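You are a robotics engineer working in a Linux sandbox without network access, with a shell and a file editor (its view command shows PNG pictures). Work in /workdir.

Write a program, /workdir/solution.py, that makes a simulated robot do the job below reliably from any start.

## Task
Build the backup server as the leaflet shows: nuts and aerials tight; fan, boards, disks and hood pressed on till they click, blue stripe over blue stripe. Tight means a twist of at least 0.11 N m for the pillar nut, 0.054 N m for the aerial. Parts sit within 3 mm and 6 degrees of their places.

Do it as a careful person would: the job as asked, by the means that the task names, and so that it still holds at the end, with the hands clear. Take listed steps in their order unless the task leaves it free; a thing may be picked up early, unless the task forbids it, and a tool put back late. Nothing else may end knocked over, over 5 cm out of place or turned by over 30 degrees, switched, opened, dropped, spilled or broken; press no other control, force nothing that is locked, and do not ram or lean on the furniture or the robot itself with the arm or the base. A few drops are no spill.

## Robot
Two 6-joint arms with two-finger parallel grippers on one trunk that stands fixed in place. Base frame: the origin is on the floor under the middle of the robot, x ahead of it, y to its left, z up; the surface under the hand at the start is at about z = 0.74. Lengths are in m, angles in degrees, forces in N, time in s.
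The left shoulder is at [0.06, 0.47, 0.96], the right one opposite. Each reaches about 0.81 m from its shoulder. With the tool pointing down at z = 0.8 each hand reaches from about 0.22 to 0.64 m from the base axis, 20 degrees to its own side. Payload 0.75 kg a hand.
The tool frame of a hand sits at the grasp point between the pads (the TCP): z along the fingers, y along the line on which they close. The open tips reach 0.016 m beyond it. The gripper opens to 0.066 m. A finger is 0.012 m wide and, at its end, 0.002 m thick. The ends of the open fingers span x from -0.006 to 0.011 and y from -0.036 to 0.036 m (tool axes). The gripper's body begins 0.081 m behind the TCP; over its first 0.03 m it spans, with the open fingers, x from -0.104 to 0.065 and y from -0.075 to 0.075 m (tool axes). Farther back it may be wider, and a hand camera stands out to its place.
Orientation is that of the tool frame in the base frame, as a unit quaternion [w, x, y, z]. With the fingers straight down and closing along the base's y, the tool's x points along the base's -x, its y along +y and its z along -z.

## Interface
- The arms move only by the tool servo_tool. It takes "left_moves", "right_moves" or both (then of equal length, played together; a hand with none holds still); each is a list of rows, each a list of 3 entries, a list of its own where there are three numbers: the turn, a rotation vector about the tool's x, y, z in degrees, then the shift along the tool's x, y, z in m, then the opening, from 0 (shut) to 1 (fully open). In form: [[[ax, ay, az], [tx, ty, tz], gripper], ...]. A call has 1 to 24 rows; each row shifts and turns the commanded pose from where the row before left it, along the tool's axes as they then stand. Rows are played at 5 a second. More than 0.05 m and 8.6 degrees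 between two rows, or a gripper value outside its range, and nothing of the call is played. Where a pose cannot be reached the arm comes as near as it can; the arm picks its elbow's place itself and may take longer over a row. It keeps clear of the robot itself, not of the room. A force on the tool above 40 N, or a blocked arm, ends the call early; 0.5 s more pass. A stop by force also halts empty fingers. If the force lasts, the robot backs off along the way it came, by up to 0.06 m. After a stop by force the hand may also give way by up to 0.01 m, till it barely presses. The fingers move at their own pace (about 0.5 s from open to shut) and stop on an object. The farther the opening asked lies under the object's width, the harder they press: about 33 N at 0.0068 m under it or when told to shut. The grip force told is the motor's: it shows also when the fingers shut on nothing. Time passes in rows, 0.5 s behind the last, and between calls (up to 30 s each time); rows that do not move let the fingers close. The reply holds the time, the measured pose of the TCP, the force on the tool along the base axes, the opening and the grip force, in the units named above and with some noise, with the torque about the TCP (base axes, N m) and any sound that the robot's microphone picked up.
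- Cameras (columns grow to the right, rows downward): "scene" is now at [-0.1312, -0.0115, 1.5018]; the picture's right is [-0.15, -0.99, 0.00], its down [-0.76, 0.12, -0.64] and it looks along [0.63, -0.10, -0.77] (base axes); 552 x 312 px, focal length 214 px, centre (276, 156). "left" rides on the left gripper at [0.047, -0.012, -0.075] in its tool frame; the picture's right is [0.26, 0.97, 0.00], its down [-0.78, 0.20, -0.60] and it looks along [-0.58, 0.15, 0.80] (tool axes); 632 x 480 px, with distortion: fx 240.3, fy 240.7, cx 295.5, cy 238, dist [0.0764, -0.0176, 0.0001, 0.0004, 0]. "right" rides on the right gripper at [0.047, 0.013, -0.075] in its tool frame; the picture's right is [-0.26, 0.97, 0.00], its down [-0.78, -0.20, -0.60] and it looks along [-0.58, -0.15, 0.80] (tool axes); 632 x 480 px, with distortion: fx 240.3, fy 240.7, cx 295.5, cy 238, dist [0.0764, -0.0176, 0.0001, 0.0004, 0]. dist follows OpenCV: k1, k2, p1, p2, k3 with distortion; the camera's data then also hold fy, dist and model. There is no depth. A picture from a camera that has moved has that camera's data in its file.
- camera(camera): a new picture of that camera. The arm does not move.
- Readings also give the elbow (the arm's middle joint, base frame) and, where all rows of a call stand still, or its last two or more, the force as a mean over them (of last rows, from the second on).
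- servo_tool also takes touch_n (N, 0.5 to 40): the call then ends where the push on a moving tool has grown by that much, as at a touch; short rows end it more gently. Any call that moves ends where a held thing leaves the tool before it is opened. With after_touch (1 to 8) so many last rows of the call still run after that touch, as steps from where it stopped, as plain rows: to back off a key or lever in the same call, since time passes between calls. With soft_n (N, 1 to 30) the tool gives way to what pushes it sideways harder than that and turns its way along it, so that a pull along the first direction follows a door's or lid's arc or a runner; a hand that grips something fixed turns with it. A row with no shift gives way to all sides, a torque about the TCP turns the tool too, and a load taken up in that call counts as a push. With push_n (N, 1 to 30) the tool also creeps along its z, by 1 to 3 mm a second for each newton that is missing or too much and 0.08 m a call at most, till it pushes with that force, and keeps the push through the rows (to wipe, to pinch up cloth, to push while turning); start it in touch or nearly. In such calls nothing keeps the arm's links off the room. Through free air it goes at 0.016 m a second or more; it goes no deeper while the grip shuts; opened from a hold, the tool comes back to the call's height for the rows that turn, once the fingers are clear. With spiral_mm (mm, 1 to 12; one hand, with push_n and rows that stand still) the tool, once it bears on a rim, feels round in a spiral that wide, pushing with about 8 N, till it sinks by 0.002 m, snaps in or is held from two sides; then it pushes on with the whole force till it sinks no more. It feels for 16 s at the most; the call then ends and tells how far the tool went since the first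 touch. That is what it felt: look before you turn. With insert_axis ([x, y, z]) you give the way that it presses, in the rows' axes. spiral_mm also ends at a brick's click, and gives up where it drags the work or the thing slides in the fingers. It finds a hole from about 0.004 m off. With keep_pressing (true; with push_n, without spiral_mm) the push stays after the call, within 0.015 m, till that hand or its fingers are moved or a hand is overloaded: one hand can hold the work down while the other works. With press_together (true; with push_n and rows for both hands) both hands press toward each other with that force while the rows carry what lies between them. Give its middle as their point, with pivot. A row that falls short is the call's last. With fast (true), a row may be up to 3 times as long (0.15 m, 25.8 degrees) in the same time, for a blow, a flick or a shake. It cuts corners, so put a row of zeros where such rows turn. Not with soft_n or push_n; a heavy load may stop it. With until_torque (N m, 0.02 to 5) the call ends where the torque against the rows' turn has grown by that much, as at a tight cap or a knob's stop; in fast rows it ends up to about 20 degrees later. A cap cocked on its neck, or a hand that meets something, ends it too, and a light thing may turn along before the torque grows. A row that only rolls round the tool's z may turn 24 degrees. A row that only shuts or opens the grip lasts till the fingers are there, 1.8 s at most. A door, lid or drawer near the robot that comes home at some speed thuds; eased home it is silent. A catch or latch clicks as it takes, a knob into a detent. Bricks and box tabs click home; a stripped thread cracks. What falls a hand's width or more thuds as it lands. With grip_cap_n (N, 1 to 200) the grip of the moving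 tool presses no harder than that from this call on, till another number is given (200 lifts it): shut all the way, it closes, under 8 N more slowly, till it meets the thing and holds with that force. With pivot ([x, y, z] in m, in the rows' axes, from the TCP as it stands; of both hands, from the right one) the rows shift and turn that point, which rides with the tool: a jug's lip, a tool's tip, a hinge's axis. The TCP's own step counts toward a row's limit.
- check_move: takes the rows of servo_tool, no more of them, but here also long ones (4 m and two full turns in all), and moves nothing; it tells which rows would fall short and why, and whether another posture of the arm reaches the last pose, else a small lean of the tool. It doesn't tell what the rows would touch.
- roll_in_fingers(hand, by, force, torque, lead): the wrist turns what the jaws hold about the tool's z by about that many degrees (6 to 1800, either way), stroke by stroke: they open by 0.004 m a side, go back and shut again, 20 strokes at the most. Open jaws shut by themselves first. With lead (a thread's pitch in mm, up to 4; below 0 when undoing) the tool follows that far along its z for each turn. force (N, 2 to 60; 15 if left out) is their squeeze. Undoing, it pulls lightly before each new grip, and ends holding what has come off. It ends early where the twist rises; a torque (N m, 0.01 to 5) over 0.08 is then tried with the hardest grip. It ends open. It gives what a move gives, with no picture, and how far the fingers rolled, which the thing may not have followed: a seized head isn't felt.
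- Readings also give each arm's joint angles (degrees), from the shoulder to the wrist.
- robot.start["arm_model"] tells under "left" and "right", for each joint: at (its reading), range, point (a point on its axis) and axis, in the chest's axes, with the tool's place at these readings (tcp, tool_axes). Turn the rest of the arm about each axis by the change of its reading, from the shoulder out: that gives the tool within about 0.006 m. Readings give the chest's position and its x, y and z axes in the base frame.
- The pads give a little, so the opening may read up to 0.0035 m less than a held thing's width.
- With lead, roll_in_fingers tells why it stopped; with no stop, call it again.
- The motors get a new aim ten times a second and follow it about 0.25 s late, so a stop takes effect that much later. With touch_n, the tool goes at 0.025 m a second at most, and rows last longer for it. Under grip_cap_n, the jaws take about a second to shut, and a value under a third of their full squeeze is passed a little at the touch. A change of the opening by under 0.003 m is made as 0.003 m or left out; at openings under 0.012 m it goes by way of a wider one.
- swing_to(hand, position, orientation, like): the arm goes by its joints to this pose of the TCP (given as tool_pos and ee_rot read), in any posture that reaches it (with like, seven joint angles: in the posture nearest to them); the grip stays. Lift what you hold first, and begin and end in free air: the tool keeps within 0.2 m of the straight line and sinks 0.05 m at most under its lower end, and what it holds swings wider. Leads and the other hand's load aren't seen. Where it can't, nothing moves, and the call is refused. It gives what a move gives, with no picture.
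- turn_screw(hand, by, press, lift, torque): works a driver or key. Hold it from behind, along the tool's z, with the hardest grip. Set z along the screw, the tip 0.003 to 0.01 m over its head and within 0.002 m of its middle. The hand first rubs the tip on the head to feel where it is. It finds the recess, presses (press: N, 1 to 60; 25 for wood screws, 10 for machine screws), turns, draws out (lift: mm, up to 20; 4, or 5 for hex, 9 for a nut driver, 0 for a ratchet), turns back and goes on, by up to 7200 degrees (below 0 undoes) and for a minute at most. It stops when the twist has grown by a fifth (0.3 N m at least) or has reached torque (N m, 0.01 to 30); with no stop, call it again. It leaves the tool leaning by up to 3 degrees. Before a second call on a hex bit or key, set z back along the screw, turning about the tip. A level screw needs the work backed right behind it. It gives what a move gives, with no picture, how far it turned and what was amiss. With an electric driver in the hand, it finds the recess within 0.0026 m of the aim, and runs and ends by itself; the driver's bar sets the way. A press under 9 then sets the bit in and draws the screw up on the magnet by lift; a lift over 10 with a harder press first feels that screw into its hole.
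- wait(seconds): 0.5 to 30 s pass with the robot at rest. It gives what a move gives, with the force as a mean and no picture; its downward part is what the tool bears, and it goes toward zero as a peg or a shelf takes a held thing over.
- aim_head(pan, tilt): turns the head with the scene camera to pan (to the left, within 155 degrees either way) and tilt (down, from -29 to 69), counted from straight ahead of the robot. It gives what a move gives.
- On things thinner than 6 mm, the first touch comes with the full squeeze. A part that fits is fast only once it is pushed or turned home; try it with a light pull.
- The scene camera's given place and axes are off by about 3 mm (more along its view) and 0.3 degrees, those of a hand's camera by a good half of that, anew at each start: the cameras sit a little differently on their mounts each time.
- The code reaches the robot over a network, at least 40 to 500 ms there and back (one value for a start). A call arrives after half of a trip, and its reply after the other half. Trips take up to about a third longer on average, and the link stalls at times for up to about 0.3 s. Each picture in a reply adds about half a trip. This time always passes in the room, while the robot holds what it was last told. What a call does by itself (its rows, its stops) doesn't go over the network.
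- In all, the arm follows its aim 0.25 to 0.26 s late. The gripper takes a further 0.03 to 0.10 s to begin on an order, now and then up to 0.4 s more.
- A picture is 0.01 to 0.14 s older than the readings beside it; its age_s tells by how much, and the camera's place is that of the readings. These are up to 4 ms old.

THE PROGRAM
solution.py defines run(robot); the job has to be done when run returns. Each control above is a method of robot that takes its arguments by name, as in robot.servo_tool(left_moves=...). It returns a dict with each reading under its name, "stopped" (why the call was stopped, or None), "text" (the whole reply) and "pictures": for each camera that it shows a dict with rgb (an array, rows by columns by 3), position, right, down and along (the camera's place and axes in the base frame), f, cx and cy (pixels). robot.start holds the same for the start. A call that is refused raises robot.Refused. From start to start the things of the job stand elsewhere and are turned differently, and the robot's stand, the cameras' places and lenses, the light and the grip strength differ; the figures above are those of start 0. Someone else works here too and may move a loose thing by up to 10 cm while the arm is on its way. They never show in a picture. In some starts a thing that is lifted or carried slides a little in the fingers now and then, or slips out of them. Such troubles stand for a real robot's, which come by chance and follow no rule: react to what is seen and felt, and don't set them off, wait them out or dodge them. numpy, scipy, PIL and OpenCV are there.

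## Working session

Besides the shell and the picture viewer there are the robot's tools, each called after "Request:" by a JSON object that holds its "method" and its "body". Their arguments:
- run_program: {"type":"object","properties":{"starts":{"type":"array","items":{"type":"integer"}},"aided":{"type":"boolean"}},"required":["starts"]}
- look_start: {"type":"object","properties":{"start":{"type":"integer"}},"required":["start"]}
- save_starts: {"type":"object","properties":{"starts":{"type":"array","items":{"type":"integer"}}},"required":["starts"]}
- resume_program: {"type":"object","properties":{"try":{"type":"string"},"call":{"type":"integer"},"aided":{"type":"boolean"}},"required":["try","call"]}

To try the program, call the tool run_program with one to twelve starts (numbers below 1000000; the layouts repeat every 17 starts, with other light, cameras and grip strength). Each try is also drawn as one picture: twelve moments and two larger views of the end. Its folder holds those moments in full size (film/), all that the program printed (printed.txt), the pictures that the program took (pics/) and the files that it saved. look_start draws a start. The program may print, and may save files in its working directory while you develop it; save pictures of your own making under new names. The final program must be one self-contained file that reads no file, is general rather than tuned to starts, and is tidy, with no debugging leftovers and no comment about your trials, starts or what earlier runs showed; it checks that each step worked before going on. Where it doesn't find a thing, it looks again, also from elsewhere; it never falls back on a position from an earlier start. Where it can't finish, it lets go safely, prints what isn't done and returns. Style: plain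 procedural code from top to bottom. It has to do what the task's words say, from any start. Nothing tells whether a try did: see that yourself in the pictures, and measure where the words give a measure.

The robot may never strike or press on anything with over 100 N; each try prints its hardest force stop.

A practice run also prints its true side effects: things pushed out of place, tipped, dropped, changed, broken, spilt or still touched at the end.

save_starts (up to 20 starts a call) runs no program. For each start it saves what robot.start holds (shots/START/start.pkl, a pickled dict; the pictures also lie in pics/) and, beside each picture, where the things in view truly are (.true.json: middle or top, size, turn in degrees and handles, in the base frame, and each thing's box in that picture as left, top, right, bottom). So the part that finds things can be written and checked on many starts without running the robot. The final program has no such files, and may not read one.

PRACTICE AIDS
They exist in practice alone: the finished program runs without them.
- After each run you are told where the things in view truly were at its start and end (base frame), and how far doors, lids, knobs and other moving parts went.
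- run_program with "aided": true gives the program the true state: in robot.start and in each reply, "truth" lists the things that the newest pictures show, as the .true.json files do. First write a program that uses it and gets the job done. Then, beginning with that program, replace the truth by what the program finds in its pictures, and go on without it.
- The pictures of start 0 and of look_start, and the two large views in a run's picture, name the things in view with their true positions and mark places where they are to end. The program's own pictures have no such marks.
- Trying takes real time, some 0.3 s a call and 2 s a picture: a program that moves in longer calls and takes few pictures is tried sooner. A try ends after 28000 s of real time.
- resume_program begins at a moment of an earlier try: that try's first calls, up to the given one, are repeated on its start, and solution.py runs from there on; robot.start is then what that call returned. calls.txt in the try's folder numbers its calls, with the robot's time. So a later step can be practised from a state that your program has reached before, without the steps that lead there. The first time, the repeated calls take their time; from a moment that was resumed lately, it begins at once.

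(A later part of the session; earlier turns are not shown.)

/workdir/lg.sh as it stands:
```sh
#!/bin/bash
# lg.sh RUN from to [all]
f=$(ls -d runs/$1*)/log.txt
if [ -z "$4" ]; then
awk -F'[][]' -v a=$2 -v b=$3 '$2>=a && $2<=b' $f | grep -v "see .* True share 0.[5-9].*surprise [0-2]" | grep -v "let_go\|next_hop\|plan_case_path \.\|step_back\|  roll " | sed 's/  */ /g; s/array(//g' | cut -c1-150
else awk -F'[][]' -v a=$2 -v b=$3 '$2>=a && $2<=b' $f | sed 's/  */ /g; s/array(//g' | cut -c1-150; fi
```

Request:
{"method": "run_program", "body": {"starts": [75,76,77,81,82,83,84,85,86,87,88,89], "aided": true}}

```text
start 75: the program ran to its end; ended at 1416 s after 854 calls; force stops 0; side effects: none; picture: runs/057_start75/film.png
truly, at the start (base frame, m): server case middle [0.562, 0.002, 0.757], turned -85.0 degrees; processor middle [0.317, -0.055, 0.764], turned -82.0 degrees; heat sink middle [0.334, 0.054, 0.753], turned 38.0 degrees; pillar nut middle [0.342, -0.137, 0.761], turned -24.0 degrees; pillar nut middle [0.391, -0.328, 0.747], turned -117.0 degrees; cooling fan middle [0.318, 0.191, 0.746], turned -98.0 degrees; memory module middle [0.461, 0.222, 0.769], turned -87.0 degrees; memory module middle [0.463, 0.178, 0.769], turned -87.0 degrees; wireless card middle [0.399, 0.196, 0.77], turned -87.0 degrees; hard disk middle [0.578, 0.228, 0.789], turned -87.0 degrees; hard disk middle [0.58, 0.184, 0.789], turned -87.0 degrees; server hood middle [0.543, -0.24, 0.792], turned 6.0 degrees; aerial middle [0.335, -0.19, 0.796], turned -82.0 degrees; aerial middle [0.341, -0.235, 0.796], turned -82.0 degrees; peg holder middle [0.329, -0.141, 0.751], turned -82.0 degrees; slotted holder middle [0.512, 0.202, 0.754], turned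 -87.0 degrees
truly, at the end (base frame, m): server case middle [0.37, 0.059, 0.757], turned -5.0 degrees; server hood middle [0.37, 0.059, 0.802], turned -5.0 degrees; aerial middle [0.3, 0.118, 0.882], turned -6.0 degrees; aerial middle [0.449, 0.104, 0.882], turned -34.0 degrees; brown pizza box left front ear middle [0.378, 0.531, 0.741], turned to -0.0 degrees (shut 90.0, open 0.0); webcam middle [0.425, 0.375, 0.749], turned -6.0 degrees; brown pizza box left side middle [0.378, 0.638, 0.741], turned to -0.0 degrees (shut 90.0, open 0.0); brown pizza box inner wall middle [0.485, 0.474, 0.741], turned to -0.0 degrees (shut 90.0, open 0.0); brown pizza box wall top middle [0.485, 0.502, 0.741], turned to -0.0 degrees (shut 90.0, open 0.0); brown pizza box front wall middle [0.485, 0.531, 0.741], turned to -0.0 degrees (shut 90.0, open 0.0); brown pizza box middle [0.485, 0.638, 0.741], turned 0.0 degrees; usb hub middle [0.555, 0.38, 0.748], turned 5.0 degrees; brown pizza box left back ear middle [0.378, 0.745, 0.741], turned to 0.0 degrees (shut 90.0, open 0.0); brown pizza box right front ear middle [0.592, 0.531, 0.741], turned to -0.0 degrees (shut 90.0, open 0.0); peg holder middle [0.325, -0.146, 0.751], turned -83.0 degrees
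truly, parts that move: brown pizza box left front ear turns from 90 (shut) to 0 (open) degrees: -0 at the start, -0 to -0 on the way, -0 at the end; brown pizza box left side turns from 90 (shut) to 0 (open) degrees: -0 at the start, -0 to -0 on the way, -0 at the end; brown pizza box inner wall turns from 90 (shut) to 0 (open) degrees: -0 at the start, -0 to -0 on the way, -0 at the end; brown pizza box wall top turns from 90 (shut) to 0 (open) degrees: -0 at the start, -0 to -0 on the way, -0 at the end; brown pizza box front wall turns from 90 (shut) to 0 (open) degrees: -0 at the start, -0 to -0 on the way, -0 at the end; brown pizza box left back ear turns from 90 (shut) to 0 (open) degrees: 0 at the start, 0 to 0 on the way, 0 at the end; brown pizza box right front ear turns from 90 (shut) to 0 (open) degrees: -0 at the start, -0 to -0 on the way, -0 at the end
[854] The server is built.

start 76: the program ran to its end; ended at 1454 s after 844 calls; force stops 0; side effects: none; picture: runs/057_start76/film.png
truly, at the start (base frame, m): server case middle [0.551, 0.131, 0.757], turned -82.0 degrees; processor middle [0.315, 0.025, 0.764], turned -83.0 degrees; heat sink middle [0.363, 0.244, 0.753], turned -78.0 degrees; pillar nut middle [0.281, 0.115, 0.747], turned -173.0 degrees; pillar nut middle [0.379, -0.088, 0.747], turned -18.0 degrees; cooling fan middle [0.374, 0.163, 0.746], turned -83.0 degrees; memory module middle [0.438, 0.399, 0.769], turned -87.0 degrees; memory module middle [0.44, 0.355, 0.769], turned -87.0 degrees; wireless card middle [0.376, 0.373, 0.77], turned -87.0 degrees; hard disk middle [0.555, 0.405, 0.789], turned -87.0 degrees; hard disk middle [0.557, 0.361, 0.789], turned -87.0 degrees; server hood middle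 [0.54, -0.095, 0.792], turned 0.0 degrees; aerial middle [0.332, -0.11, 0.796], turned -83.0 degrees; aerial middle [0.338, -0.155, 0.796], turned -83.0 degrees; peg holder middle [0.326, -0.061, 0.751], turned -83.0 degrees; slotted holder middle [0.489, 0.379, 0.754], turned -87.0 degrees
truly, at the end (base frame, m): server case middle [0.421, 0.13, 0.757], turned 23.0 degrees; server hood middle [0.421, 0.13, 0.802], turned 23.0 degrees; aerial middle [0.332, 0.149, 0.884], turned 35.0 degrees; aerial middle [0.47, 0.207, 0.882], turned -83.0 degrees; webcam middle [0.425, 0.525, 0.749], turned -6.0 degrees; slotted holder middle [0.488, 0.379, 0.754], turned -87.0 degrees; brown pizza box left front ear middle [0.378, 0.681, 0.741], turned to -0.0 degrees (shut 90.0, open 0.0); brown pizza box inner wall middle [0.485, 0.624, 0.741], turned to -0.0 degrees (shut 90.0, open 0.0); usb hub middle [0.555, 0.53, 0.748], turned 5.0 degrees; brown pizza box front wall middle [0.485, 0.681, 0.741], turned to -0.0 degrees (shut 90.0, open 0.0)
truly, parts that move: brown pizza box inner wall turns from 90 (shut) to 0 (open) degrees: -0 at the start, -0 to -0 on the way, -0 at the end; brown pizza box left front ear turns from 90 (shut) to 0 (open) degrees: -0 at the start, -0 to -0 on the way, -0 at the end; brown pizza box front wall turns from 90 (shut) to 0 (open) degrees: -0 at the start, -0 to -0 on the way, -0 at the end; brown pizza box wall top turns from 90 (shut) to 0 (open) degrees: -0 at the start, -0 to -0 on the way, -0 at the end; brown pizza box right front ear turns from 90 (shut) to 0 (open) degrees: -0 at the start, -0 to -0 on the way, -0 at the end
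[844] The server is built.

start 77: the program ran to its end; ended at 1676 s after 947 calls; force stops 0; side effects: none; picture: runs/057_start77/film.png
truly, at the start (base frame, m): server case middle [0.487, 0.055, 0.757], turned -79.0 degrees; processor middle [0.308, -0.07, 0.764], turned -96.0 degrees; heat sink middle [0.302, 0.138, 0.753], turned -105.0 degrees; pillar nut middle [0.358, 0.041, 0.747], turned -159.0 degrees; cooling fan middle [0.268, 0.045, 0.746], turned -111.0 degrees; memory module middle [0.34, 0.284, 0.769], turned -97.0 degrees; memory module middle [0.334, 0.241, 0.769], turned -97.0 degrees; wireless card middle [0.275, 0.27, 0.77], turned -97.0 degrees; hard disk middle [0.456, 0.27, 0.789], turned -97.0 degrees; hard disk middle [0.451, 0.227, 0.789], turned -97.0 degrees; server hood middle [0.47, -0.177, 0.792], turned 175.0 degrees; aerial middle [0.294, -0.207, 0.796], turned -96.0 degrees; aerial middle [0.29, -0.251, 0.796], turned -96.0 degrees; peg holder middle [0.299, -0.157, 0.751], turned -96.0 degrees; slotted holder middle [0.386, 0.257, 0.754], turned -97.0 degrees; webcam middle [0.375, 0.425, 0.749], turned -6.0 degrees
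truly, at the end (base frame, m): server case middle [0.333, 0.071, 0.757], turned -116.0 degrees; server hood middle [0.333, 0.071, 0.802], turned -116.0 degrees; aerial middle [0.413, 0.115, 0.882], turned 169.0 degrees; aerial middle [0.347, -0.019, 0.882], turned 34.0 degrees; webcam middle [0.375, 0.425, 0.749], turned -6.0 degrees; brown pizza box left front ear middle [0.328, 0.581, 0.741], turned to -0.0 degrees (shut 90.0, open 0.0); brown pizza box inner wall middle [0.435, 0.524, 0.741], turned to -0.0 degrees (shut 90.0, open 0.0); brown pizza box wall top middle [0.435, 0.552, 0.741], turned to -0.0 degrees (shut 90.0, open 0.0); brown pizza box front wall middle [0.435, 0.581, 0.741], turned to -0.0 degrees (shut 90.0, open 0.0); brown pizza box left side middle [0.328, 0.688, 0.741], turned to -0.0 degrees (shut 90.0, open 0.0); usb hub middle [0.505, 0.43, 0.748], turned 5.0 degrees; slotted holder middle [0.386, 0.257, 0.754], turned -97.0 degrees; brown pizza box middle [0.435, 0.688, 0.741], turned 0.0 degrees; brown pizza box right front ear middle [0.542, 0.581, 0.741], turned to -0.0 degrees (shut 90.0, open 0.0); peg holder middle [0.3, -0.157, 0.751], turned -95.0 degrees; brown pizza box left back ear middle [0.328, 0.795, 0.741], turned to 0.0 degrees (shut 90.0, open 0.0)
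truly, parts that move: brown pizza box left front ear turns from 90 (shut) to 0 (open) degrees: -0 at the start, -0 to -0 on the way, -0 at the end; brown pizza box inner wall turns from 90 (shut) to 0 (open) degrees: -0 at the start, -0 to -0 on the way, -0 at the end; brown pizza box wall top turns from 90 (shut) to 0 (open) degrees: -0 at the start, -0 to -0 on the way, -0 at the end; brown pizza box front wall turns from 90 (shut) to 0 (open) degrees: -0 at the start, -0 to -0 on the way, -0 at the end; brown pizza box left side turns from 90 (shut) to 0 (open) degrees: -0 at the start, -0 to -0 on the way, -0 at the end; brown pizza box right front ear turns from 90 (shut) to 0 (open) degrees: -0 at the start, -0 to -0 on the way, -0 at the end; brown pizza box left back ear turns from 90 (shut) to 0 (open) degrees: 0 at the start, 0 to 0 on the way, 0 at the end
[685] Setback with the hood: the hood is not where it was
[947] The server is built.

start 81: the program ran to its end; ended at 1635 s after 887 calls; force stops 0; side effects: none; picture: runs/057_start81/film.png
truly, at the start (base frame, m): server case middle [0.523, 0.093, 0.757], turned -89.0 degrees; processor middle [0.329, 0.008, 0.764], turned -90.0 degrees; heat sink middle [0.339, 0.149, 0.753], turned 20.0 degrees; pillar nut middle [0.417, 0.046, 0.747], turned -6.0 degrees; pillar nut middle [0.64, 0.035, 0.747], turned -137.0 degrees; cooling fan middle [0.533, 0.368, 0.746], turned -159.0 degrees; memory module middle [0.46, 0.296, 0.769], turned -90.0 degrees; memory module middle [0.459, 0.252, 0.769], turned -90.0 degrees; wireless card middle [0.397, 0.275, 0.77], turned -90.0 degrees; hard disk middle [0.577, 0.296, 0.789], turned -90.0 degrees; hard disk middle [0.576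, 0.252, 0.789], turned -90.0 degrees; server hood middle [0.517, -0.133, 0.792], turned 6.0 degrees; aerial middle [0.329, -0.129, 0.796], turned -90.0 degrees; aerial middle [0.329, -0.174, 0.796], turned -90.0 degrees; peg holder middle [0.329, -0.079, 0.751], turned -90.0 degrees; slotted holder middle [0.509, 0.274, 0.754], turned -90.0 degrees
truly, at the end (base frame, m): server case middle [0.415, 0.134, 0.757], turned 12.0 degrees; server hood middle [0.415, 0.134, 0.802], turned 12.0 degrees; aerial middle [0.331, 0.169, 0.882], turned -167.0 degrees; aerial middle [0.478, 0.2, 0.882], turned -62.0 degrees; webcam middle [0.425, 0.475, 0.749], turned -6.0 degrees; brown pizza box left front ear middle [0.378, 0.631, 0.741], turned to -0.0 degrees (shut 90.0, open 0.0); brown pizza box inner wall middle [0.485, 0.574, 0.741], turned to -0.0 degrees (shut 90.0, open 0.0); brown pizza box wall top middle [0.485, 0.602, 0.741], turned to -0.0 degrees (shut 90.0, open 0.0); brown pizza box front wall middle [0.485, 0.631, 0.741], turned to -0.0 degrees (shut 90.0, open 0.0); usb hub middle [0.555, 0.48, 0.748], turned 5.0 degrees; brown pizza box left side middle [0.378, 0.738, 0.741], turned to -0.0 degrees (shut 90.0, open 0.0); slotted holder middle [0.508, 0.275, 0.754], turned -90.0 degrees; brown pizza box middle [0.485, 0.738, 0.741], turned 0.0 degrees
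truly, parts that move: brown pizza box left front ear turns from 90 (shut) to 0 (open) degrees: -0 at the start, -0 to -0 on the way, -0 at the end; brown pizza box inner wall turns from 90 (shut) to 0 (open) degrees: -0 at the start, -0 to -0 on the way, -0 at the end; brown pizza box wall top turns from 90 (shut) to 0 (open) degrees: -0 at the start, -0 to -0 on the way, -0 at the end; brown pizza box front wall turns from 90 (shut) to 0 (open) degrees: -0 at the start, -0 to -0 on the way, -0 at the end; brown pizza box left side turns from 90 (shut) to 0 (open) degrees: -0 at the start, -0 to -0 on the way, -0 at the end
[887] The server is built.

start 82: the program ran to its end; ended at 1331 s after 829 calls; force stops 0; side effects: none; picture: runs/057_start82/film.png
truly, at the start (base frame, m): server case middle [0.512, 0.005, 0.757], turned -101.0 degrees; processor middle [0.339, -0.114, 0.764], turned -96.0 degrees; heat sink middle [0.393, 0.302, 0.753], turned 91.0 degrees; pillar nut middle [0.385, 0.069, 0.747], turned 178.0 degrees; pillar nut middle [0.291, 0.157, 0.747], turned 172.0 degrees; cooling fan middle [0.368, 0.031, 0.746], turned -115.0 degrees; memory module middle [0.454, 0.213, 0.769], turned -91.0 degrees; memory module middle [0.453, 0.169, 0.769], turned -91.0 degrees; wireless card middle [0.391, 0.192, 0.77], turned -91.0 degrees; hard disk middle [0.571, 0.21, 0.789], turned -91.0 degrees; hard disk middle [0.57, 0.166, 0.789], turned -91.0 degrees; server hood middle [0.495, -0.243, 0.792], turned -5.0 degrees; aerial middle [0.326, -0.25, 0.796], turned -96.0 degrees; aerial middle [0.322, -0.295, 0.796], turned -96.0 degrees; peg holder middle [0.331, -0.2, 0.751], turned -96.0 degrees; slotted holder middle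 [0.503, 0.19, 0.754], turned -91.0 degrees
truly, at the end (base frame, m): server case middle [0.353, 0.047, 0.757], turned -105.0 degrees; server hood middle [0.353, 0.047, 0.802], turned -106.0 degrees; aerial middle [0.424, 0.105, 0.882], turned 105.0 degrees; aerial middle [0.383, -0.039, 0.882], turned 30.0 degrees; brown pizza box left front ear middle [0.378, 0.531, 0.741], turned to -0.0 degrees (shut 90.0, open 0.0); webcam middle [0.425, 0.375, 0.749], turned -6.0 degrees; brown pizza box left side middle [0.378, 0.638, 0.741], turned to -0.0 degrees (shut 90.0, open 0.0); brown pizza box inner wall middle [0.485, 0.474, 0.741], turned to -0.0 degrees (shut 90.0, open 0.0); brown pizza box wall top middle [0.485, 0.502, 0.741], turned to -0.0 degrees (shut 90.0, open 0.0); brown pizza box front wall middle [0.485, 0.531, 0.741], turned to -0.0 degrees (shut 90.0, open 0.0); brown pizza box middle [0.485, 0.638, 0.741], turned 0.0 degrees; peg holder middle [0.33, -0.201, 0.751], turned -96.0 degrees; usb hub middle [0.555, 0.38, 0.748], turned 5.0 degrees; brown pizza box left back ear middle [0.378, 0.745, 0.741], turned to 0.0 degrees (shut 90.0, open 0.0); brown pizza box right front ear middle [0.592, 0.531, 0.741], turned to -0.0 degrees (shut 90.0, open 0.0)
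truly, parts that move: brown pizza box left front ear turns from 90 (shut) to 0 (open) degrees: -0 at the start, -0 to -0 on the way, -0 at the end; brown pizza box inner wall turns from 90 (shut) to 0 (open) degrees: -0 at the start, -0 to -0 on the way, -0 at the end; brown pizza box left side turns from 90 (shut) to 0 (open) degrees: -0 at the start, -0 to -0 on the way, -0 at the end; brown pizza box wall top turns from 90 (shut) to 0 (open) degrees: -0 at the start, -0 to -0 on the way, -0 at the end; brown pizza box front wall turns from 90 (shut) to 0 (open) degrees: -0 at the start, -0 to -0 on the way, -0 at the end; brown pizza box left back ear turns from 90 (shut) to 0 (open) degrees: 0 at the start, 0 to 0 on the way, 0 at the end; brown pizza box right front ear turns from 90 (shut) to 0 (open) degrees: -0 at the start, -0 to -0 on the way, -0 at the end
[829] The server is built.

start 83: the program ran to its end; ended at 1403 s after 816 calls; force stops 0; side effects: none; picture: runs/057_start83/film.png
truly, at the start (base frame, m): server case middle [0.539, 0.049, 0.757], turned -113.0 degrees; processor middle [0.378, -0.056, 0.764], turned -90.0 degrees; heat sink middle [0.348, 0.126, 0.753], turned -82.0 degrees; pillar nut middle [0.307, -0.177, 0.747], turned -124.0 degrees; pillar nut middle [0.339, 0.022, 0.747], turned -111.0 degrees; cooling fan middle [0.315, 0.305, 0.746], turned 151.0 degrees; memory module middle [0.455, 0.274, 0.769], turned -75.0 degrees; memory module middle [0.467, 0.232, 0.769], turned -75.0 degrees; wireless card middle [0.4, 0.237, 0.77], turned -75.0 degrees; hard disk middle [0.569, 0.304, 0.789], turned -75.0 degrees; hard disk middle [0.58, 0.261, 0.789], turned -75.0 degrees; server hood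 middle [0.55, -0.173, 0.792], turned -2.0 degrees; aerial middle [0.379, -0.193, 0.796], turned -90.0 degrees; aerial middle [0.38, -0.238, 0.796], turned -90.0 degrees; peg holder middle [0.379, -0.143, 0.751], turned -90.0 degrees; slotted holder middle [0.509, 0.265, 0.754], turned -75.0 degrees
truly, at the end (base frame, m): server case middle [0.364, 0.094, 0.757], turned -1.0 degrees; server hood middle [0.364, 0.094, 0.802], turned -1.0 degrees; aerial middle [0.291, 0.147, 0.882], turned 73.0 degrees; aerial middle [0.44, 0.144, 0.882], turned -61.0 degrees; webcam middle [0.425, 0.425, 0.749], turned -6.0 degrees; brown pizza box left front ear middle [0.378, 0.581, 0.741], turned to -0.0 degrees (shut 90.0, open 0.0); brown pizza box inner wall middle [0.485, 0.524, 0.741], turned to -0.0 degrees (shut 90.0, open 0.0); brown pizza box wall top middle [0.485, 0.552, 0.741], turned to -0.0 degrees (shut 90.0, open 0.0); brown pizza box front wall middle [0.485, 0.581, 0.741], turned to -0.0 degrees (shut 90.0, open 0.0); brown pizza box left side middle [0.378, 0.688, 0.741], turned to -0.0 degrees (shut 90.0, open 0.0); usb hub middle [0.555, 0.43, 0.748], turned 5.0 degrees; brown pizza box middle [0.485, 0.688, 0.741], turned 0.0 degrees; slotted holder middle [0.509, 0.266, 0.754], turned -75.0 degrees; brown pizza box right front ear middle [0.592, 0.581, 0.741], turned to -0.0 degrees (shut 90.0, open 0.0); peg holder middle [0.379, -0.143, 0.751], turned -90.0 degrees
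truly, parts that move: brown pizza box left front ear turns from 90 (shut) to 0 (open) degrees: -0 at the start, -0 to -0 on the way, -0 at the end; brown pizza box inner wall turns from 90 (shut) to 0 (open) degrees: -0 at the start, -0 to -0 on the way, -0 at the end; brown pizza box wall top turns from 90 (shut) to 0 (open) degrees: -0 at the start, -0 to -0 on the way, -0 at the end; brown pizza box front wall turns from 90 (shut) to 0 (open) degrees: -0 at the start, -0 to -0 on the way, -0 at the end; brown pizza box left side turns from 90 (shut) to 0 (open) degrees: -0 at the start, -0 to -0 on the way, -0 at the end; brown pizza box right front ear turns from 90 (shut) to 0 (open) degrees: -0 at the start, -0 to -0 on the way, -0 at the end
[816] The server is built.

start 84: the program ran to its end; ended at 1692 s after 847 calls; force stops 0; side effects: none; picture: runs/057_start84/film.png
truly, at the start (base frame, m): server case middle [0.478, 0.073, 0.757], turned -81.0 degrees; processor middle [0.304, 0.021, 0.764], turned -90.0 degrees; heat sink middle [0.317, 0.16, 0.753], turned -90.0 degrees; pillar nut middle [0.232, 0.072, 0.747], turned 163.0 degrees; pillar nut middle [0.236, 0.128, 0.747], turned -118.0 degrees; cooling fan middle [0.301, 0.368, 0.746], turned -30.0 degrees; memory module middle [0.389, 0.283, 0.769], turned -89.0 degrees; memory module middle [0.389, 0.239, 0.769], turned -89.0 degrees; wireless card middle [0.326, 0.26, 0.77], turned -89.0 degrees; hard disk middle [0.506, 0.284, 0.789], turned -89.0 degrees; hard disk middle [0.506, 0.24, 0.789], turned -89.0 degrees; server hood middle [0.462, -0.14, 0.792], turned 1.0 degrees; aerial middle [0.304, -0.116, 0.796], turned -90.0 degrees; aerial middle [0.305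, -0.161, 0.796], turned -90.0 degrees; peg holder middle [0.304, -0.066, 0.751], turned -90.0 degrees; slotted holder middle [0.438, 0.261, 0.754], turned -89.0 degrees
truly, at the end (base frame, m): server case middle [0.417, 0.096, 0.757], turned 14.0 degrees; server hood middle [0.417, 0.096, 0.802], turned 15.0 degrees; aerial middle [0.332, 0.128, 0.882], turned 90.0 degrees; aerial middle [0.477, 0.166, 0.882], turned 60.0 degrees; webcam middle [0.375, 0.475, 0.749], turned -6.0 degrees; brown pizza box left front ear middle [0.328, 0.631, 0.741], turned to -0.0 degrees (shut 90.0, open 0.0); brown pizza box inner wall middle [0.435, 0.574, 0.741], turned to -0.0 degrees (shut 90.0, open 0.0); brown pizza box wall top middle [0.435, 0.602, 0.741], turned to -0.0 degrees (shut 90.0, open 0.0); usb hub middle [0.505, 0.48, 0.748], turned 5.0 degrees; brown pizza box front wall middle [0.435, 0.631, 0.741], turned to -0.0 degrees (shut 90.0, open 0.0); slotted holder middle [0.438, 0.261, 0.754], turned -89.0 degrees; brown pizza box left side middle [0.328, 0.738, 0.741], turned to -0.0 degrees (shut 90.0, open 0.0); brown pizza box right front ear middle [0.542, 0.631, 0.741], turned to -0.0 degrees (shut 90.0, open 0.0); brown pizza box middle [0.435, 0.738, 0.741], turned 0.0 degrees
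truly, parts that move: brown pizza box left front ear turns from 90 (shut) to 0 (open) degrees: -0 at the start, -0 to -0 on the way, -0 at the end; brown pizza box inner wall turns from 90 (shut) to 0 (open) degrees: -0 at the start, -0 to -0 on the way, -0 at the end; brown pizza box wall top turns from 90 (shut) to 0 (open) degrees: -0 at the start, -0 to -0 on the way, -0 at the end; brown pizza box front wall turns from 90 (shut) to 0 (open) degrees: -0 at the start, -0 to -0 on the way, -0 at the end; brown pizza box left side turns from 90 (shut) to 0 (open) degrees: -0 at the start, -0 to -0 on the way, -0 at the end; brown pizza box right front ear turns from 90 (shut) to 0 (open) degrees: -0 at the start, -0 to -0 on the way, -0 at the end
[847] The server is built.

start 85: the program ran to its end; ended at 1495 s after 852 calls; force stops 0; side effects: none; picture: runs/057_start85/film.png
truly, at the start (base frame, m): server case middle [0.513, -0.009, 0.757], turned -96.0 degrees; processor middle [0.313, -0.097, 0.764], turned -91.0 degrees; heat sink middle [0.309, 0.056, 0.753], turned -94.0 degrees; pillar nut middle [0.382, -0.076, 0.747], turned 24.0 degrees; pillar nut middle [0.234, -0.302, 0.747], turned -164.0 degrees; cooling fan middle [0.331, -0.011, 0.746], turned -92.0 degrees; memory module middle [0.359, 0.197, 0.769], turned -85.0 degrees; memory module middle [0.363, 0.153, 0.769], turned -85.0 degrees; wireless card middle [0.298, 0.17, 0.77], turned -85.0 degrees; hard disk middle [0.476, 0.206, 0.789], turned -85.0 degrees; hard disk middle [0.479, 0.162, 0.789], turned -85.0 degrees; server hood middle [0.461, -0.218, 0.792], turned -2.0 degrees; aerial middle [0.312, -0.234, 0.796], turned -91.0 degrees; aerial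 middle [0.311, -0.279, 0.796], turned -91.0 degrees; peg holder middle [0.312, -0.184, 0.751], turned -91.0 degrees; slotted holder middle [0.41, 0.179, 0.754], turned -85.0 degrees
truly, at the end (base frame, m): server case middle [0.304, 0.017, 0.757], turned 172.0 degrees; wireless card middle [0.379, 0.062, 0.768], turned 172.0 degrees; server hood middle [0.304, 0.017, 0.802], turned 172.0 degrees; aerial middle [0.371, -0.045, 0.882], turned 28.0 degrees; aerial middle [0.223, -0.024, 0.882], turned 48.0 degrees; brown pizza box left front ear middle [0.328, 0.531, 0.741], turned to -0.0 degrees (shut 90.0, open 0.0); webcam middle [0.375, 0.375, 0.749], turned -6.0 degrees; brown pizza box inner wall middle [0.435, 0.474, 0.741], turned to -0.0 degrees (shut 90.0, open 0.0); brown pizza box wall top middle [0.435, 0.502, 0.741], turned to -0.0 degrees (shut 90.0, open 0.0); brown pizza box front wall middle [0.435, 0.531, 0.741], turned to -0.0 degrees (shut 90.0, open 0.0); brown pizza box left side middle [0.328, 0.638, 0.741], turned to -0.0 degrees (shut 90.0, open 0.0); brown pizza box middle [0.435, 0.638, 0.741], turned 0.0 degrees; usb hub middle [0.505, 0.38, 0.748], turned 5.0 degrees; brown pizza box right front ear middle [0.542, 0.531, 0.741], turned to -0.0 degrees (shut 90.0, open 0.0); peg holder middle [0.31, -0.185, 0.751], turned -91.0 degrees; brown pizza box right side middle [0.542, 0.638, 0.741], turned to -0.0 degrees (shut 90.0, open 0.0)
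truly, parts that move: brown pizza box left front ear turns from 90 (shut) to 0 (open) degrees: -0 at the start, -0 to -0 on the way, -0 at the end; brown pizza box inner wall turns from 90 (shut) to 0 (open) degrees: -0 at the start, -0 to -0 on the way, -0 at the end; brown pizza box wall top turns from 90 (shut) to 0 (open) degrees: -0 at the start, -0 to -0 on the way, -0 at the end; brown pizza box front wall turns from 90 (shut) to 0 (open) degrees: -0 at the start, -0 to -0 on the way, -0 at the end; brown pizza box left side turns from 90 (shut) to 0 (open) degrees: -0 at the start, -0 to -0 on the way, -0 at the end; brown pizza box right front ear turns from 90 (shut) to 0 (open) degrees: -0 at the start, -0 to -0 on the way, -0 at the end; brown pizza box right side turns from 90 (shut) to 0 (open) degrees: -0 at the start, -0 to -0 on the way, -0 at the end
[852] The server is built.

start 86: the program ran to its end; ended at 1491 s after 862 calls; force stops 0; side effects: none; picture: runs/057_start86/film.png
truly, at the start (base frame, m): server case middle [0.557, -0.016, 0.757], turned -83.0 degrees; processor middle [0.338, -0.078, 0.764], turned -98.0 degrees; heat sink middle [0.387, 0.008, 0.753], turned -95.0 degrees; pillar nut middle [0.323, -0.147, 0.761], turned 60.0 degrees; pillar nut middle [0.353, -0.249, 0.747], turned -175.0 degrees; cooling fan middle [0.372, 0.125, 0.746], turned -19.0 degrees; memory module middle [0.462, 0.257, 0.769], turned -95.0 degrees; memory module middle [0.458, 0.213, 0.769], turned -95.0 degrees; wireless card middle [0.397, 0.241, 0.77], turned -95.0 degrees; hard disk middle [0.578, 0.247, 0.789], turned -95.0 degrees; hard disk middle [0.575, 0.203, 0.789], turned -95.0 degrees; server hood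 middle [0.524, -0.247, 0.792], turned 2.0 degrees; aerial middle [0.319, -0.214, 0.796], turned -98.0 degrees; aerial middle [0.312, -0.258, 0.796], turned -98.0 degrees; peg holder middle [0.326, -0.164, 0.751], turned -98.0 degrees; slotted holder middle [0.509, 0.231, 0.754], turned -95.0 degrees
truly, at the end (base frame, m): server case middle [0.342, 0.081, 0.757], turned -103.0 degrees; server hood middle [0.342, 0.081, 0.802], turned -103.0 degrees; aerial middle [0.41, 0.142, 0.882], turned 136.0 degrees; aerial middle [0.376, -0.004, 0.882], turned 31.0 degrees; brown pizza box left front ear middle [0.378, 0.531, 0.741], turned to -0.0 degrees (shut 90.0, open 0.0); webcam middle [0.425, 0.375, 0.749], turned -6.0 degrees; brown pizza box left side middle [0.378, 0.638, 0.741], turned to -0.0 degrees (shut 90.0, open 0.0); brown pizza box inner wall middle [0.485, 0.474, 0.741], turned to -0.0 degrees (shut 90.0, open 0.0); brown pizza box wall top middle [0.485, 0.502, 0.741], turned to -0.0 degrees (shut 90.0, open 0.0); brown pizza box front wall middle [0.485, 0.531, 0.741], turned to -0.0 degrees (shut 90.0, open 0.0); brown pizza box middle [0.485, 0.638, 0.741], turned 0.0 degrees; usb hub middle [0.555, 0.38, 0.748], turned 5.0 degrees; brown pizza box left back ear middle [0.378, 0.745, 0.741], turned to 0.0 degrees (shut 90.0, open 0.0); peg holder middle [0.326, -0.163, 0.751], turned -98.0 degrees; brown pizza box right front ear middle [0.592, 0.531, 0.741], turned to -0.0 degrees (shut 90.0, open 0.0); slotted holder middle [0.509, 0.231, 0.754], turned -95.0 degrees
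truly, parts that move: brown pizza box left front ear turns from 90 (shut) to 0 (open) degrees: -0 at the start, -0 to -0 on the way, -0 at the end; brown pizza box left side turns from 90 (shut) to 0 (open) degrees: -0 at the start, -0 to -0 on the way, -0 at the end; brown pizza box inner wall turns from 90 (shut) to 0 (open) degrees: -0 at the start, -0 to -0 on the way, -0 at the end; brown pizza box wall top turns from 90 (shut) to 0 (open) degrees: -0 at the start, -0 to -0 on the way, -0 at the end; brown pizza box front wall turns from 90 (shut) to 0 (open) degrees: -0 at the start, -0 to -0 on the way, -0 at the end; brown pizza box left back ear turns from 90 (shut) to 0 (open) degrees: 0 at the start, 0 to 0 on the way, 0 at the end; brown pizza box right front ear turns from 90 (shut) to 0 (open) degrees: -0 at the start, -0 to -0 on the way, -0 at the end
[862] The server is built.

start 87: the program ran to its end; ended at 818 s after 389 calls; force stops 0; side effects: none; picture: runs/057_start87/film.png
truly, at the start (base frame, m): server case middle [0.599, 0.05, 0.757], turned 0.0 degrees; processor middle [0.357, -0.026, 0.764], turned -88.0 degrees; heat sink middle [0.442, 0.122, 0.753], turned -6.0 degrees; pillar nut middle [0.567, 0.16, 0.747], turned 75.0 degrees; pillar nut middle [0.338, 0.152, 0.747], turned -118.0 degrees; cooling fan middle [0.365, 0.057, 0.746], turned 8.0 degrees; memory module middle [0.487, 0.291, 0.769], turned -84.0 degrees; memory module middle [0.492, 0.247, 0.769], turned -84.0 degrees; wireless card middle [0.427, 0.263, 0.77], turned -84.0 degrees; hard disk middle [0.604, 0.302, 0.789], turned -84.0 degrees; hard disk middle [0.608, 0.258, 0.789], turned -84.0 degrees; server hood middle [0.569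, -0.158, 0.792], turned -23.0 degrees; aerial middle [0.361, -0.163, 0.796], turned -88.0 degrees; aerial middle [0.363, -0.208, 0.796], turned -88.0 degrees; slotted holder middle [0.539, 0.274, 0.754], turned -84.0 degrees; peg holder middle [0.36, -0.113, 0.751], turned -88.0 degrees
truly, at the end (base frame, m): server case middle [0.455, 0.086, 0.757], turned 27.0 degrees; processor middle [0.379, -0.023, 0.759], turned -49.0 degrees; heat sink middle [0.356, 0.246, 0.753], turned 180.0 degrees; pillar nut middle [0.338, 0.152, 0.747], turned -118.0 degrees; cooling fan middle [0.381, 0.378, 0.746], turned -90.0 degrees; wireless card middle [0.427, 0.263, 0.77], turned -84.0 degrees; hard disk middle [0.604, 0.302, 0.789], turned -84.0 degrees; hard disk middle [0.608, 0.258, 0.789], turned -84.0 degrees; server hood middle [0.569, -0.158, 0.792], turned -23.0 degrees; aerial middle [0.361, -0.163, 0.796], turned -88.0 degrees; aerial middle [0.363, -0.208, 0.796], turned -88.0 degrees; peg holder middle [0.36, -0.113, 0.751], turned -88.0 degrees; slotted holder middle [0.539, 0.274, 0.754], turned -84.0 degrees
truly, parts that move: brown pizza box left front ear turns from 90 (shut) to 0 (open) degrees: -0 at the start, -0 to -0 on the way, -0 at the end
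[145] Setback with the processor: the processor is not where it was
[182] Setback with the processor: the processor is not where it was
[220] Setback with the processor: the processor is not where it was
[258] Setback with the processor: the processor is not where it was
[292] Setback with the processor: the processor is not where it was
[325] Setback with the processor: the processor is not where it was
[357] Setback with the processor: the processor is not where it was
[389] Setback with the processor: the processor is not where it was
ABORT too many setbacks

start 88: the program ran to its end; ended at 2394 s after 1241 calls; force stops 0; side effects: server aerial1 on the floor; picture: runs/057_start88/film.png
truly, at the start (base frame, m): server case middle [0.547, 0.045, 0.757], turned -92.0 degrees; processor middle [0.318, -0.053, 0.764], turned -82.0 degrees; heat sink middle [0.342, 0.106, 0.753], turned -90.0 degrees; pillar nut middle [0.394, 0.161, 0.747], turned -158.0 degrees; pillar nut middle [0.382, -0.191, 0.747], turned 4.0 degrees; cooling fan middle [0.413, -0.054, 0.746], turned -97.0 degrees; memory module middle [0.431, 0.277, 0.769], turned -95.0 degrees; memory module middle [0.427, 0.233, 0.769], turned -95.0 degrees; wireless card middle [0.366, 0.261, 0.77], turned -95.0 degrees; hard disk middle [0.547, 0.266, 0.789], turned -95.0 degrees; hard disk middle [0.543, 0.223, 0.789], turned -95.0 degrees; server hood middle [0.544, -0.185, 0.792], turned -5.0 degrees; aerial middle [0.338, -0.189, 0.796], turned -82.0 degrees; aerial middle [0.344, -0.234, 0.796], turned -82.0 degrees; peg holder middle [0.331, -0.14, 0.751], turned -82.0 degrees; slotted holder middle [0.478, 0.251, 0.754], turned -95.0 degrees
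truly, at the end (base frame, m): server case middle [0.307, 0.081, 0.757], turned 102.0 degrees; server hood middle [0.307, 0.081, 0.802], turned 102.0 degrees; aerial middle [0.272, -0.003, 0.882], turned 43.0 degrees; aerial middle [0.019, 0.247, 0.006], turned 68.0 degrees; webcam middle [0.425, 0.425, 0.749], turned -6.0 degrees; brown pizza box left front ear middle [0.378, 0.581, 0.741], turned to -0.0 degrees (shut 90.0, open 0.0); brown pizza box inner wall middle [0.485, 0.524, 0.741], turned to -0.0 degrees (shut 90.0, open 0.0); brown pizza box wall top middle [0.485, 0.552, 0.741], turned to -0.0 degrees (shut 90.0, open 0.0); brown pizza box front wall middle [0.485, 0.581, 0.741], turned to -0.0 degrees (shut 90.0, open 0.0); brown pizza box left side middle [0.378, 0.688, 0.741], turned to -0.0 degrees (shut 90.0, open 0.0); usb hub middle [0.555, 0.43, 0.748], turned 5.0 degrees; slotted holder middle [0.478, 0.252, 0.754], turned -96.0 degrees; brown pizza box middle [0.485, 0.688, 0.741], turned 0.0 degrees; brown pizza box right front ear middle [0.592, 0.581, 0.741], turned to -0.0 degrees (shut 90.0, open 0.0); peg holder middle [0.331, -0.139, 0.751], turned -82.0 degrees
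truly, parts that move: brown pizza box left front ear turns from 90 (shut) to 0 (open) degrees: -0 at the start, -0 to -0 on the way, -0 at the end; brown pizza box inner wall turns from 90 (shut) to 0 (open) degrees: -0 at the start, -0 to -0 on the way, -0 at the end; brown pizza box wall top turns from 90 (shut) to 0 (open) degrees: -0 at the start, -0 to -0 on the way, -0 at the end; brown pizza box front wall turns from 90 (shut) to 0 (open) degrees: -0 at the start, -0 to -0 on the way, -0 at the end; brown pizza box left side turns from 90 (shut) to 0 (open) degrees: -0 at the start, -0 to -0 on the way, -0 at the end; brown pizza box right front ear turns from 90 (shut) to 0 (open) degrees: -0 at the start, -0 to -0 on the way, -0 at the end
[206] Setback with the heat sink: the heat sink is not where it was
[765] Setback with the hood: the hood is not where it was
[970] Setback with the aerial 2: the aerial 2 is not where it was
[1025] Setback with the aerial 2: nowhere to be seen: aerial 2
[1079] Setback with the aerial 2: nowhere to be seen: aerial 2
[1133] Setback with the aerial 2: nowhere to be seen: aerial 2
[1187] Setback with the aerial 2: nowhere to be seen: aerial 2
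[1241] Setback with the aerial 2: nowhere to be seen: aerial 2
ABORT too many setbacks

start 89: the program ran to its end; ended at 2022 s after 942 calls; force stops 0; side effects: none; picture: runs/057_start89/film.png
truly, at the start (base frame, m): server case middle [0.478, 0.067, 0.757], turned 92.0 degrees; processor middle [0.351, 0.012, 0.764], turned -89.0 degrees; heat sink middle [0.339, 0.17, 0.753], turned -162.0 degrees; pillar nut middle [0.308, -0.23, 0.747], turned 170.0 degrees; pillar nut middle [0.294, -0.178, 0.747], turned -96.0 degrees; cooling fan middle [0.319, 0.28, 0.746], turned -115.0 degrees; memory module middle [0.456, 0.328, 0.769], turned -95.0 degrees; memory module middle [0.452, 0.284, 0.769], turned -95.0 degrees; wireless card middle [0.391, 0.312, 0.77], turned -95.0 degrees; hard disk middle [0.573, 0.317, 0.789], turned -95.0 degrees; hard disk middle [0.568, 0.273, 0.789], turned -95.0 degrees; server hood middle [0.536, -0.127, 0.792], turned 0.0 degrees; aerial middle [0.354, -0.125, 0.796], turned -89.0 degrees; aerial middle [0.355, -0.17, 0.796], turned -89.0 degrees; peg holder middle [0.353, -0.075, 0.751], turned -89.0 degrees; slotted holder middle [0.503, 0.301, 0.754], turned -95.0 degrees
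truly, at the end (base frame, m): server case middle [0.406, 0.149, 0.757], turned 56.0 degrees; server hood middle [0.406, 0.149, 0.802], turned 56.0 degrees; aerial middle [0.321, 0.117, 0.882], turned -5.0 degrees; aerial middle [0.406, 0.24, 0.882], turned -61.0 degrees; webcam middle [0.425, 0.475, 0.749], turned -6.0 degrees; brown pizza box left front ear middle [0.378, 0.631, 0.741], turned to -0.0 degrees (shut 90.0, open 0.0); brown pizza box inner wall middle [0.485, 0.574, 0.741], turned to -0.0 degrees (shut 90.0, open 0.0); brown pizza box wall top middle [0.485, 0.602, 0.741], turned to -0.0 degrees (shut 90.0, open 0.0); brown pizza box front wall middle [0.485, 0.631, 0.741], turned to -0.0 degrees (shut 90.0, open 0.0); usb hub middle [0.555, 0.48, 0.748], turned 5.0 degrees; slotted holder middle [0.504, 0.305, 0.754], turned -97.0 degrees; brown pizza box left side middle [0.378, 0.738, 0.741], turned to -0.0 degrees (shut 90.0, open 0.0)
truly, parts that move: brown pizza box left front ear turns from 90 (shut) to 0 (open) degrees: -0 at the start, -0 to -0 on the way, -0 at the end; brown pizza box inner wall turns from 90 (shut) to 0 (open) degrees: -0 at the start, -0 to -0 on the way, -0 at the end; brown pizza box wall top turns from 90 (shut) to 0 (open) degrees: -0 at the start, -0 to -0 on the way, -0 at the end; brown pizza box front wall turns from 90 (shut) to 0 (open) degrees: -0 at the start, -0 to -0 on the way, -0 at the end; brown pizza box left side turns from 90 (shut) to 0 (open) degrees: -0 at the start, -0 to -0 on the way, -0 at the end
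[171] Setback with the nut 1: the nut 1 is not where it was
[942] The server is built.
```

```bash
cd /workdir; ./lg.sh 057_start87 120 260
```

```text
[121] carrying [484. 90.6 741.4 13.9 -1.1 -0. ] [-1.7 -0.5 1.7 -2.2 -0.2 -0.2] load 3.0 F [ 8.4 -4.8 -7.8] T [ 0. 0.1 -0.18] w 9.3 sq 33 true [0.483, 
[123] carrying [457.8 86.5 741.8 27.4 -1.2 -0. ] [-1.7 -0.5 1.8 -2.2 -0.3 0.4] load 3.0 F [ 8.1 -5. -8.1] T [ 0.07 0.05 -0.31] w 9.3 sq 33 true [0.457
[125] carrying [457.1 86.9 741.5 27.4 -1.1 -0.1] [-1.8 -0.5 1.8 -2.3 -0.3 0.4] load 3.0 F [ 4.7 -3.3 -8. ] T [-0.02 0. -0.29] w 9.3 sq 33 true [0.456,
[130] draw_case done 42s ([ 1.7, 3.9, 0. , 0. , -0. , 2.8]), 'true [0.455, 0.087, 0.757] yaw 27.0 tilt 0 est-true [ 2. -0. 0.]')
[130] pick left processor [358 -26 761 -88 0] lean 0 w 38 at [0. 0. 2.]
[134] see processor True share 0.78 n 173 surprise 3.0 [-0.7 -0.5 -0.9 0.8 0.2 0.1]
[141] pick done 9s ('F [-0.6 -0.5 4. ] T [ 0.01 0.01 -0.01] w 36.3 sq 33', [ 1.2, 0. , -1.1, 0. , 0.2, 0. ]))
[143] held processor [ 1.2 -0. -1.8 -0.4 -0.6 0.4] true [0.356, -0.026, 0.794] yaw -88.0 tilt 2 est-true [ 2. -0. -1.]
[143] set_down processor
[143] put left [464 366 740 90 0]
[144] <servo_tool> stopped in row 8 (left hand): the held thing left the tool; the commanded pose is now the measured one ['stopped in row 8 (left han
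[145] lose processor
[145] PRINT Setback with the processor: the processor is not where it was
[145] CHECKPOINT setback1 call 145
[173] find_small processor .
[173] find_small done 16s ('case', [428., 74., 756.]), np.float64(1.0), 'true [0.378, -0.023, 0.759] yaw -47.0 tilt 32 est-true [50. 97. -1.]')
[173] pick left processor [428 74 756 28 0] lean 0 w 38 at [0. 0. 2.]
[177] see processor True share 0.42 n 83 surprise 2.2 [-2.7 -1.4 0.4 -0.1 0.1 -1. ]
[179] see processor False share 0.23 n 154 surprise 1.7 [-0.4 0.2 0.5 -0.3 -0. -0.2]
[182] lose processor
[182] MISSED processor wanted 38.0 F [-4. 3.3 2.1] T [-0.05 -0.22 -0.13] w 44.3 sq 33
[182] PRINT Setback with the processor: the processor is not where it was
[182] CHECKPOINT setback2 call 182
[210] find_large case .
[210] find_large done 0s (None, [458., 88., 740.]), np.float64(1.0), 'true [0.455, 0.087, 0.757] yaw 27.0 tilt 0 est-true [3. 1. 0.]')
[210] find_small processor .
[210] find_small done 6s ('case', [428., 72., 754.]), np.float64(1.0), 'true [0.379, -0.023, 0.759] yaw -49.0 tilt 34 est-true [49. 95. -2.]')
[210] pick left processor [428 72 754 27 4] lean 0 w 38 at [0. 0. 2.]
[215] see processor None None
[217] see processor None None
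[220] lose processor
[220] MISSED processor wanted 38.0 F [ 4.1 -3.5 9.5] T [0.27 0.35 0.09] w 44.3 sq 33
[220] PRINT Setback with the processor: the processor is not where it was
[220] CHECKPOINT setback3 call 220
[248] find_large case .
[248] find_large done 1s (None, [457., 88., 740.]), np.float64(1.0), 'true [0.455, 0.087, 0.757] yaw 27.0 tilt 0 est-true [3. 1. 0.]')
[248] find_small processor .
[248] find_small done 8s ('case', [428., 72., 754.]), np.float64(1.0), 'true [0.379, -0.023, 0.759] yaw -49.0 tilt 34 est-true [49. 95. -3.]')
[248] pick left processor [428 72 754 27 4] lean -8 w 38 at [0. 0. 2.]
[253] see processor None None
[255] see processor None None
[258] lose processor
[258] MISSED processor wanted 38.0 F [-1.4 2.8 4.4] T [-0.48 -0.21 -0.12] w 44.3 sq 33
[258] PRINT Setback with the processor: the processor is not where it was
[258] CHECKPOINT setback4 call 258
```

```bash
cd /workdir && grep -n "pick .* aerial" runs/057_start76/log.txt | cut -c1-150; awk '/BUILT hood/{f=1} /BUILT aerial 1/{print; f=0} f' runs/057_start76/log.txt | grep -v "see " | sed 's/  */ /g' | cut -c1-160
```

```text
521:[637] pick left aerial 1 [ 334 -114  754  -83    0] lean -20 w 14 at [ 0.  0. 14.]
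566:[704] pick left aerial 1 [338 145 842  22   0] lean 0 w 14 at [ 0.  0. 16.]
605:[750] pick left aerial 2 [ 340 -158  754  -53    0] lean -30 w 14 at [ 0.  0. 14.]
629:[780] pick left aerial 2 [477 201 841  21   0] lean 0 w 14 at [ 0.  0. 16.]
[637] BUILT hood True calls 38 real 50 true [0.426, 0.126, 0.802] yaw 22.0 tilt 0 est-true [ 2. -3. 0.]
[637] CHECKPOINT done hood call 637
[637] next_hop aerial 1 . .
[637] next_hop done 0s 
[637] pick left aerial 1 [ 334 -114 754 -83 0] lean -20 w 14 at [ 0. 0. 14.]
[651] pick done 13s ('F [-4.2 8.7 2.1] T [-0.03 -0.03 0.05] w 12.4 sq 33', array([ 0.7, 0. , -1.1, 0. , 0.2, 0. ]))
[653] held aerial 1 [ 0.9 -0.2 0.1 -0.4 -0.1 -0.2] true [0.332, -0.111, 0.826] yaw -83.0 tilt 0 est-true [ 2. -4. -1.]
[653] line_up left [-75 52 89 -90 0] 0.011800000000000001 False
[656] held aerial 1 [ 0.9 -0.2 0. -0.4 -0.1 -0.1] true [0.337, 0.144, 0.926] yaw -68.0 tilt 1 est-true [ 2. -3. -1.]
[658] held aerial 1 [ 0.9 -0.3 -0.1 -0.4 -0.1 -0.1] true [0.337, 0.145, 0.898] yaw -68.0 tilt 0 est-true [ 2. -3. -0.]
[659] line_up done 7s [ 0.9 -0.3 -0.1 -0.4 -0.1 -0.1]
[661] push to 5.3 2N -> [ 4. -0.1 5.6] [ 0.1 -0.2 -0.3] F [-1.3 0.7 3.8] T [-0.11 -0.07 0.03] w 12.4 sq 33
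[664] push to 3.3 2N -> [0.3 0.2 1.8] [-0.1 0.1 -0.2] F [-0.5 0.1 3.5] T [ 0.03 -0.01 0.04] w 12.4 sq 33
[665] push to 1.3 2N -> [0.4 0.2 1.7] [0.1 0. 0.1] F [-2.2 3.3 9.8] T [-0.07 0.01 -0.06] w 12.4 sq 34
[669] push to 3.3 2N -> [ 1.6 -0.3 5.7] [ 0.2 -0.3 -0.2] F [-0.4 0.3 9.2] T [0.09 0.09 0.05] w 12.4 sq 33
[670] push to 1.3 2N -> [ 2.2 -2.8 5.8] [-0. -0.5 -0.2] F [-4.1 5. 9.1] T [ 0.03 -0.04 -0.07] w 12.4 sq 33
[673] push to 3.3 2N -> [-1.5 0.4 5.9] [ 0.3 -0.3 -0.4] F [-1.3 1.7 10. ] T [0.13 0. 0.05] w 12.4 sq 33
[674] push to 1.3 2N -> [-1.3 -0.5 5.8] [ 0.2 -0.4 -0.2] F [-5.3 5.1 10.7] T [-0.03 0.01 -0.01] w 12.4 sq 33
[678] push to 3.3 2N -> [ 0.5 -2.3 5.7] [-0. -0.4 -0.3] F [-0.3 -0.3 7.5] T [0.05 0.08 0. ] w 12.4 sq 33
[679] push to 1.3 2N -> [ 1.2 -4.5 5.9] [ 0.2 -0.5 -0.3] F [-2.7 4.8 9.3] T [-0.03 0.04 -0.02] w 12.4 sq 33
[681] line_up left [-75 52 89 -90 0] 0.011800000000000001 True
[684] held aerial 1 [ 0.8 -0.3 -0.2 -0.4 0.4 -0.1] true [0.336, 0.144, 0.926] yaw -68.0 tilt 1 est-true [ 2. -3. -1.]
[690] WATCH aerial 1 [ -2.8 -1.1 42.8 -0.6 -0.4 -90. ] -> [ -2.4 -3.6 47.8 -1.8 -1.6 -90.1]
[692] held aerial 1 [ 1.2 -0.3 -1.1 -0.3 0.6 -0.1] true [0.338, 0.146, 0.895] yaw -68.0 tilt 1 est-true [ 1. -2. 1.]
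[693] line_up done 14s [ 1.2 -0.3 -1.1 -0.3 0.6 -0.1]
[696] push to 5.3 2N -> [-2.5 1.7 7.5] [ 0.1 -0.3 0. ] F [-0.8 0.9 7.2] T [0.03 0.01 0.05] w 12.4 sq 33
[699] push to 4.0 2N -> [ 0.1 -0.3 3.6] [-0.2 -0. -0. ] F [-0.6 1.2 6.7] T [-0.1 -0.05 0.08] w 12.4 sq 33
[700] push to 2.0 2N -> [ 0.1 -0.4 3.6] [-0.1 -0.1 -0. ] F [-0.6 2.3 9.7] T [ 0.03 0.08 -0.03] w 12.4 sq 33
[700] start_thread left [-75 52 90 -90 0]
[701] push to 3.4 0N -> [ 0.1 -0.4 3.6] [-0.1 -0.1 -0. ] F [-0.2 1.2 7.7] T [ 0.03 0.02 -0.05] w 12.4 sq 33
[701] let_go left hood
[703] let_go done 2s F [ 0.7 -0.4 0.1] T [0.05 0.09 0.01] w 27.4 sq 0
[704] start_thread done 4s F [ 0.2 -0.6 -2.2] T [-0.08 -0.02 -0.05] w 27.4 sq 0
[704] pick left aerial 1 [338 145 842 22 0] lean 0 w 14 at [ 0. 0. 16.]
[715] pick done 10s ('F [ 3.5 -4.2 0.3] T [0.06 0.05 0.01] w 12.4 sq 33', array([-0.2, 0. , -0.6, 0. , 0. , 0. ]))
[716] take_again left aerial 1
[717] roll -155 twist -0.05 w 31.5
[721] take_again done 5s ('F [ 1.3 -2.9 0.2] T [ 0.01 0.13 -0.02] w 12.7 sq 33', array([ 0.3, 0.5, 26.6]), 'true [0.336, 0.146, 0.885] yaw -69.0 tilt 0 est-true
[722] roll -82 twist 0.12 w 12.7
[723] roll -80 twist 0.09 w 12.7
[724] roll -78 twist 0.11 w 12.7
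[725] roll -75 twist 0.12 w 12.7
[726] roll -73 twist 0.05 w 12.7
[727] roll -70 twist 0.13 w 12.7
[728] roll -68 twist 0.04 w 12.7
[729] roll -65 twist 0.13 w 12.7
[730] roll -63 twist 0.09 w 12.7
[731] roll -60 twist 0.11 w 12.7
[731] take_again left aerial 1
[732] roll -155 twist -0.04 w 31.6
[736] take_again done 4s ('F [ 1.9 -2. -0.7] T [0.09 0.1 0. ] w 12.9 sq 33', array([ 1.7, 0.5, 25.6]), 'true [0.336, 0.147, 0.884] yaw -161.0 tilt 0 est-true [ 
[737] roll -82 twist 0.06 w 12.9
[738] roll -10 twist 0.11 w 12.9
[739] roll -8 twist 0.12 w 12.9
[740] roll -5 twist 0.13 w 12.9
[741] roll -3 twist 0.10 w 12.9
[742] roll -0 twist 0.08 w 12.9
[743] roll 2 twist 0.13 w 12.9
[744] roll 5 twist 0.08 w 12.9
[745] roll 7 twist 0.08 w 12.9
[746] roll 10 twist 0.10 w 12.9
[747] roll 12 twist 0.08 w 12.9
[750] BUILT aerial 1 True calls 113 real 124 true [0.336, 0.147, 0.884] yaw -161.0 tilt 0 est-true [ 1. -2. -3.]
```

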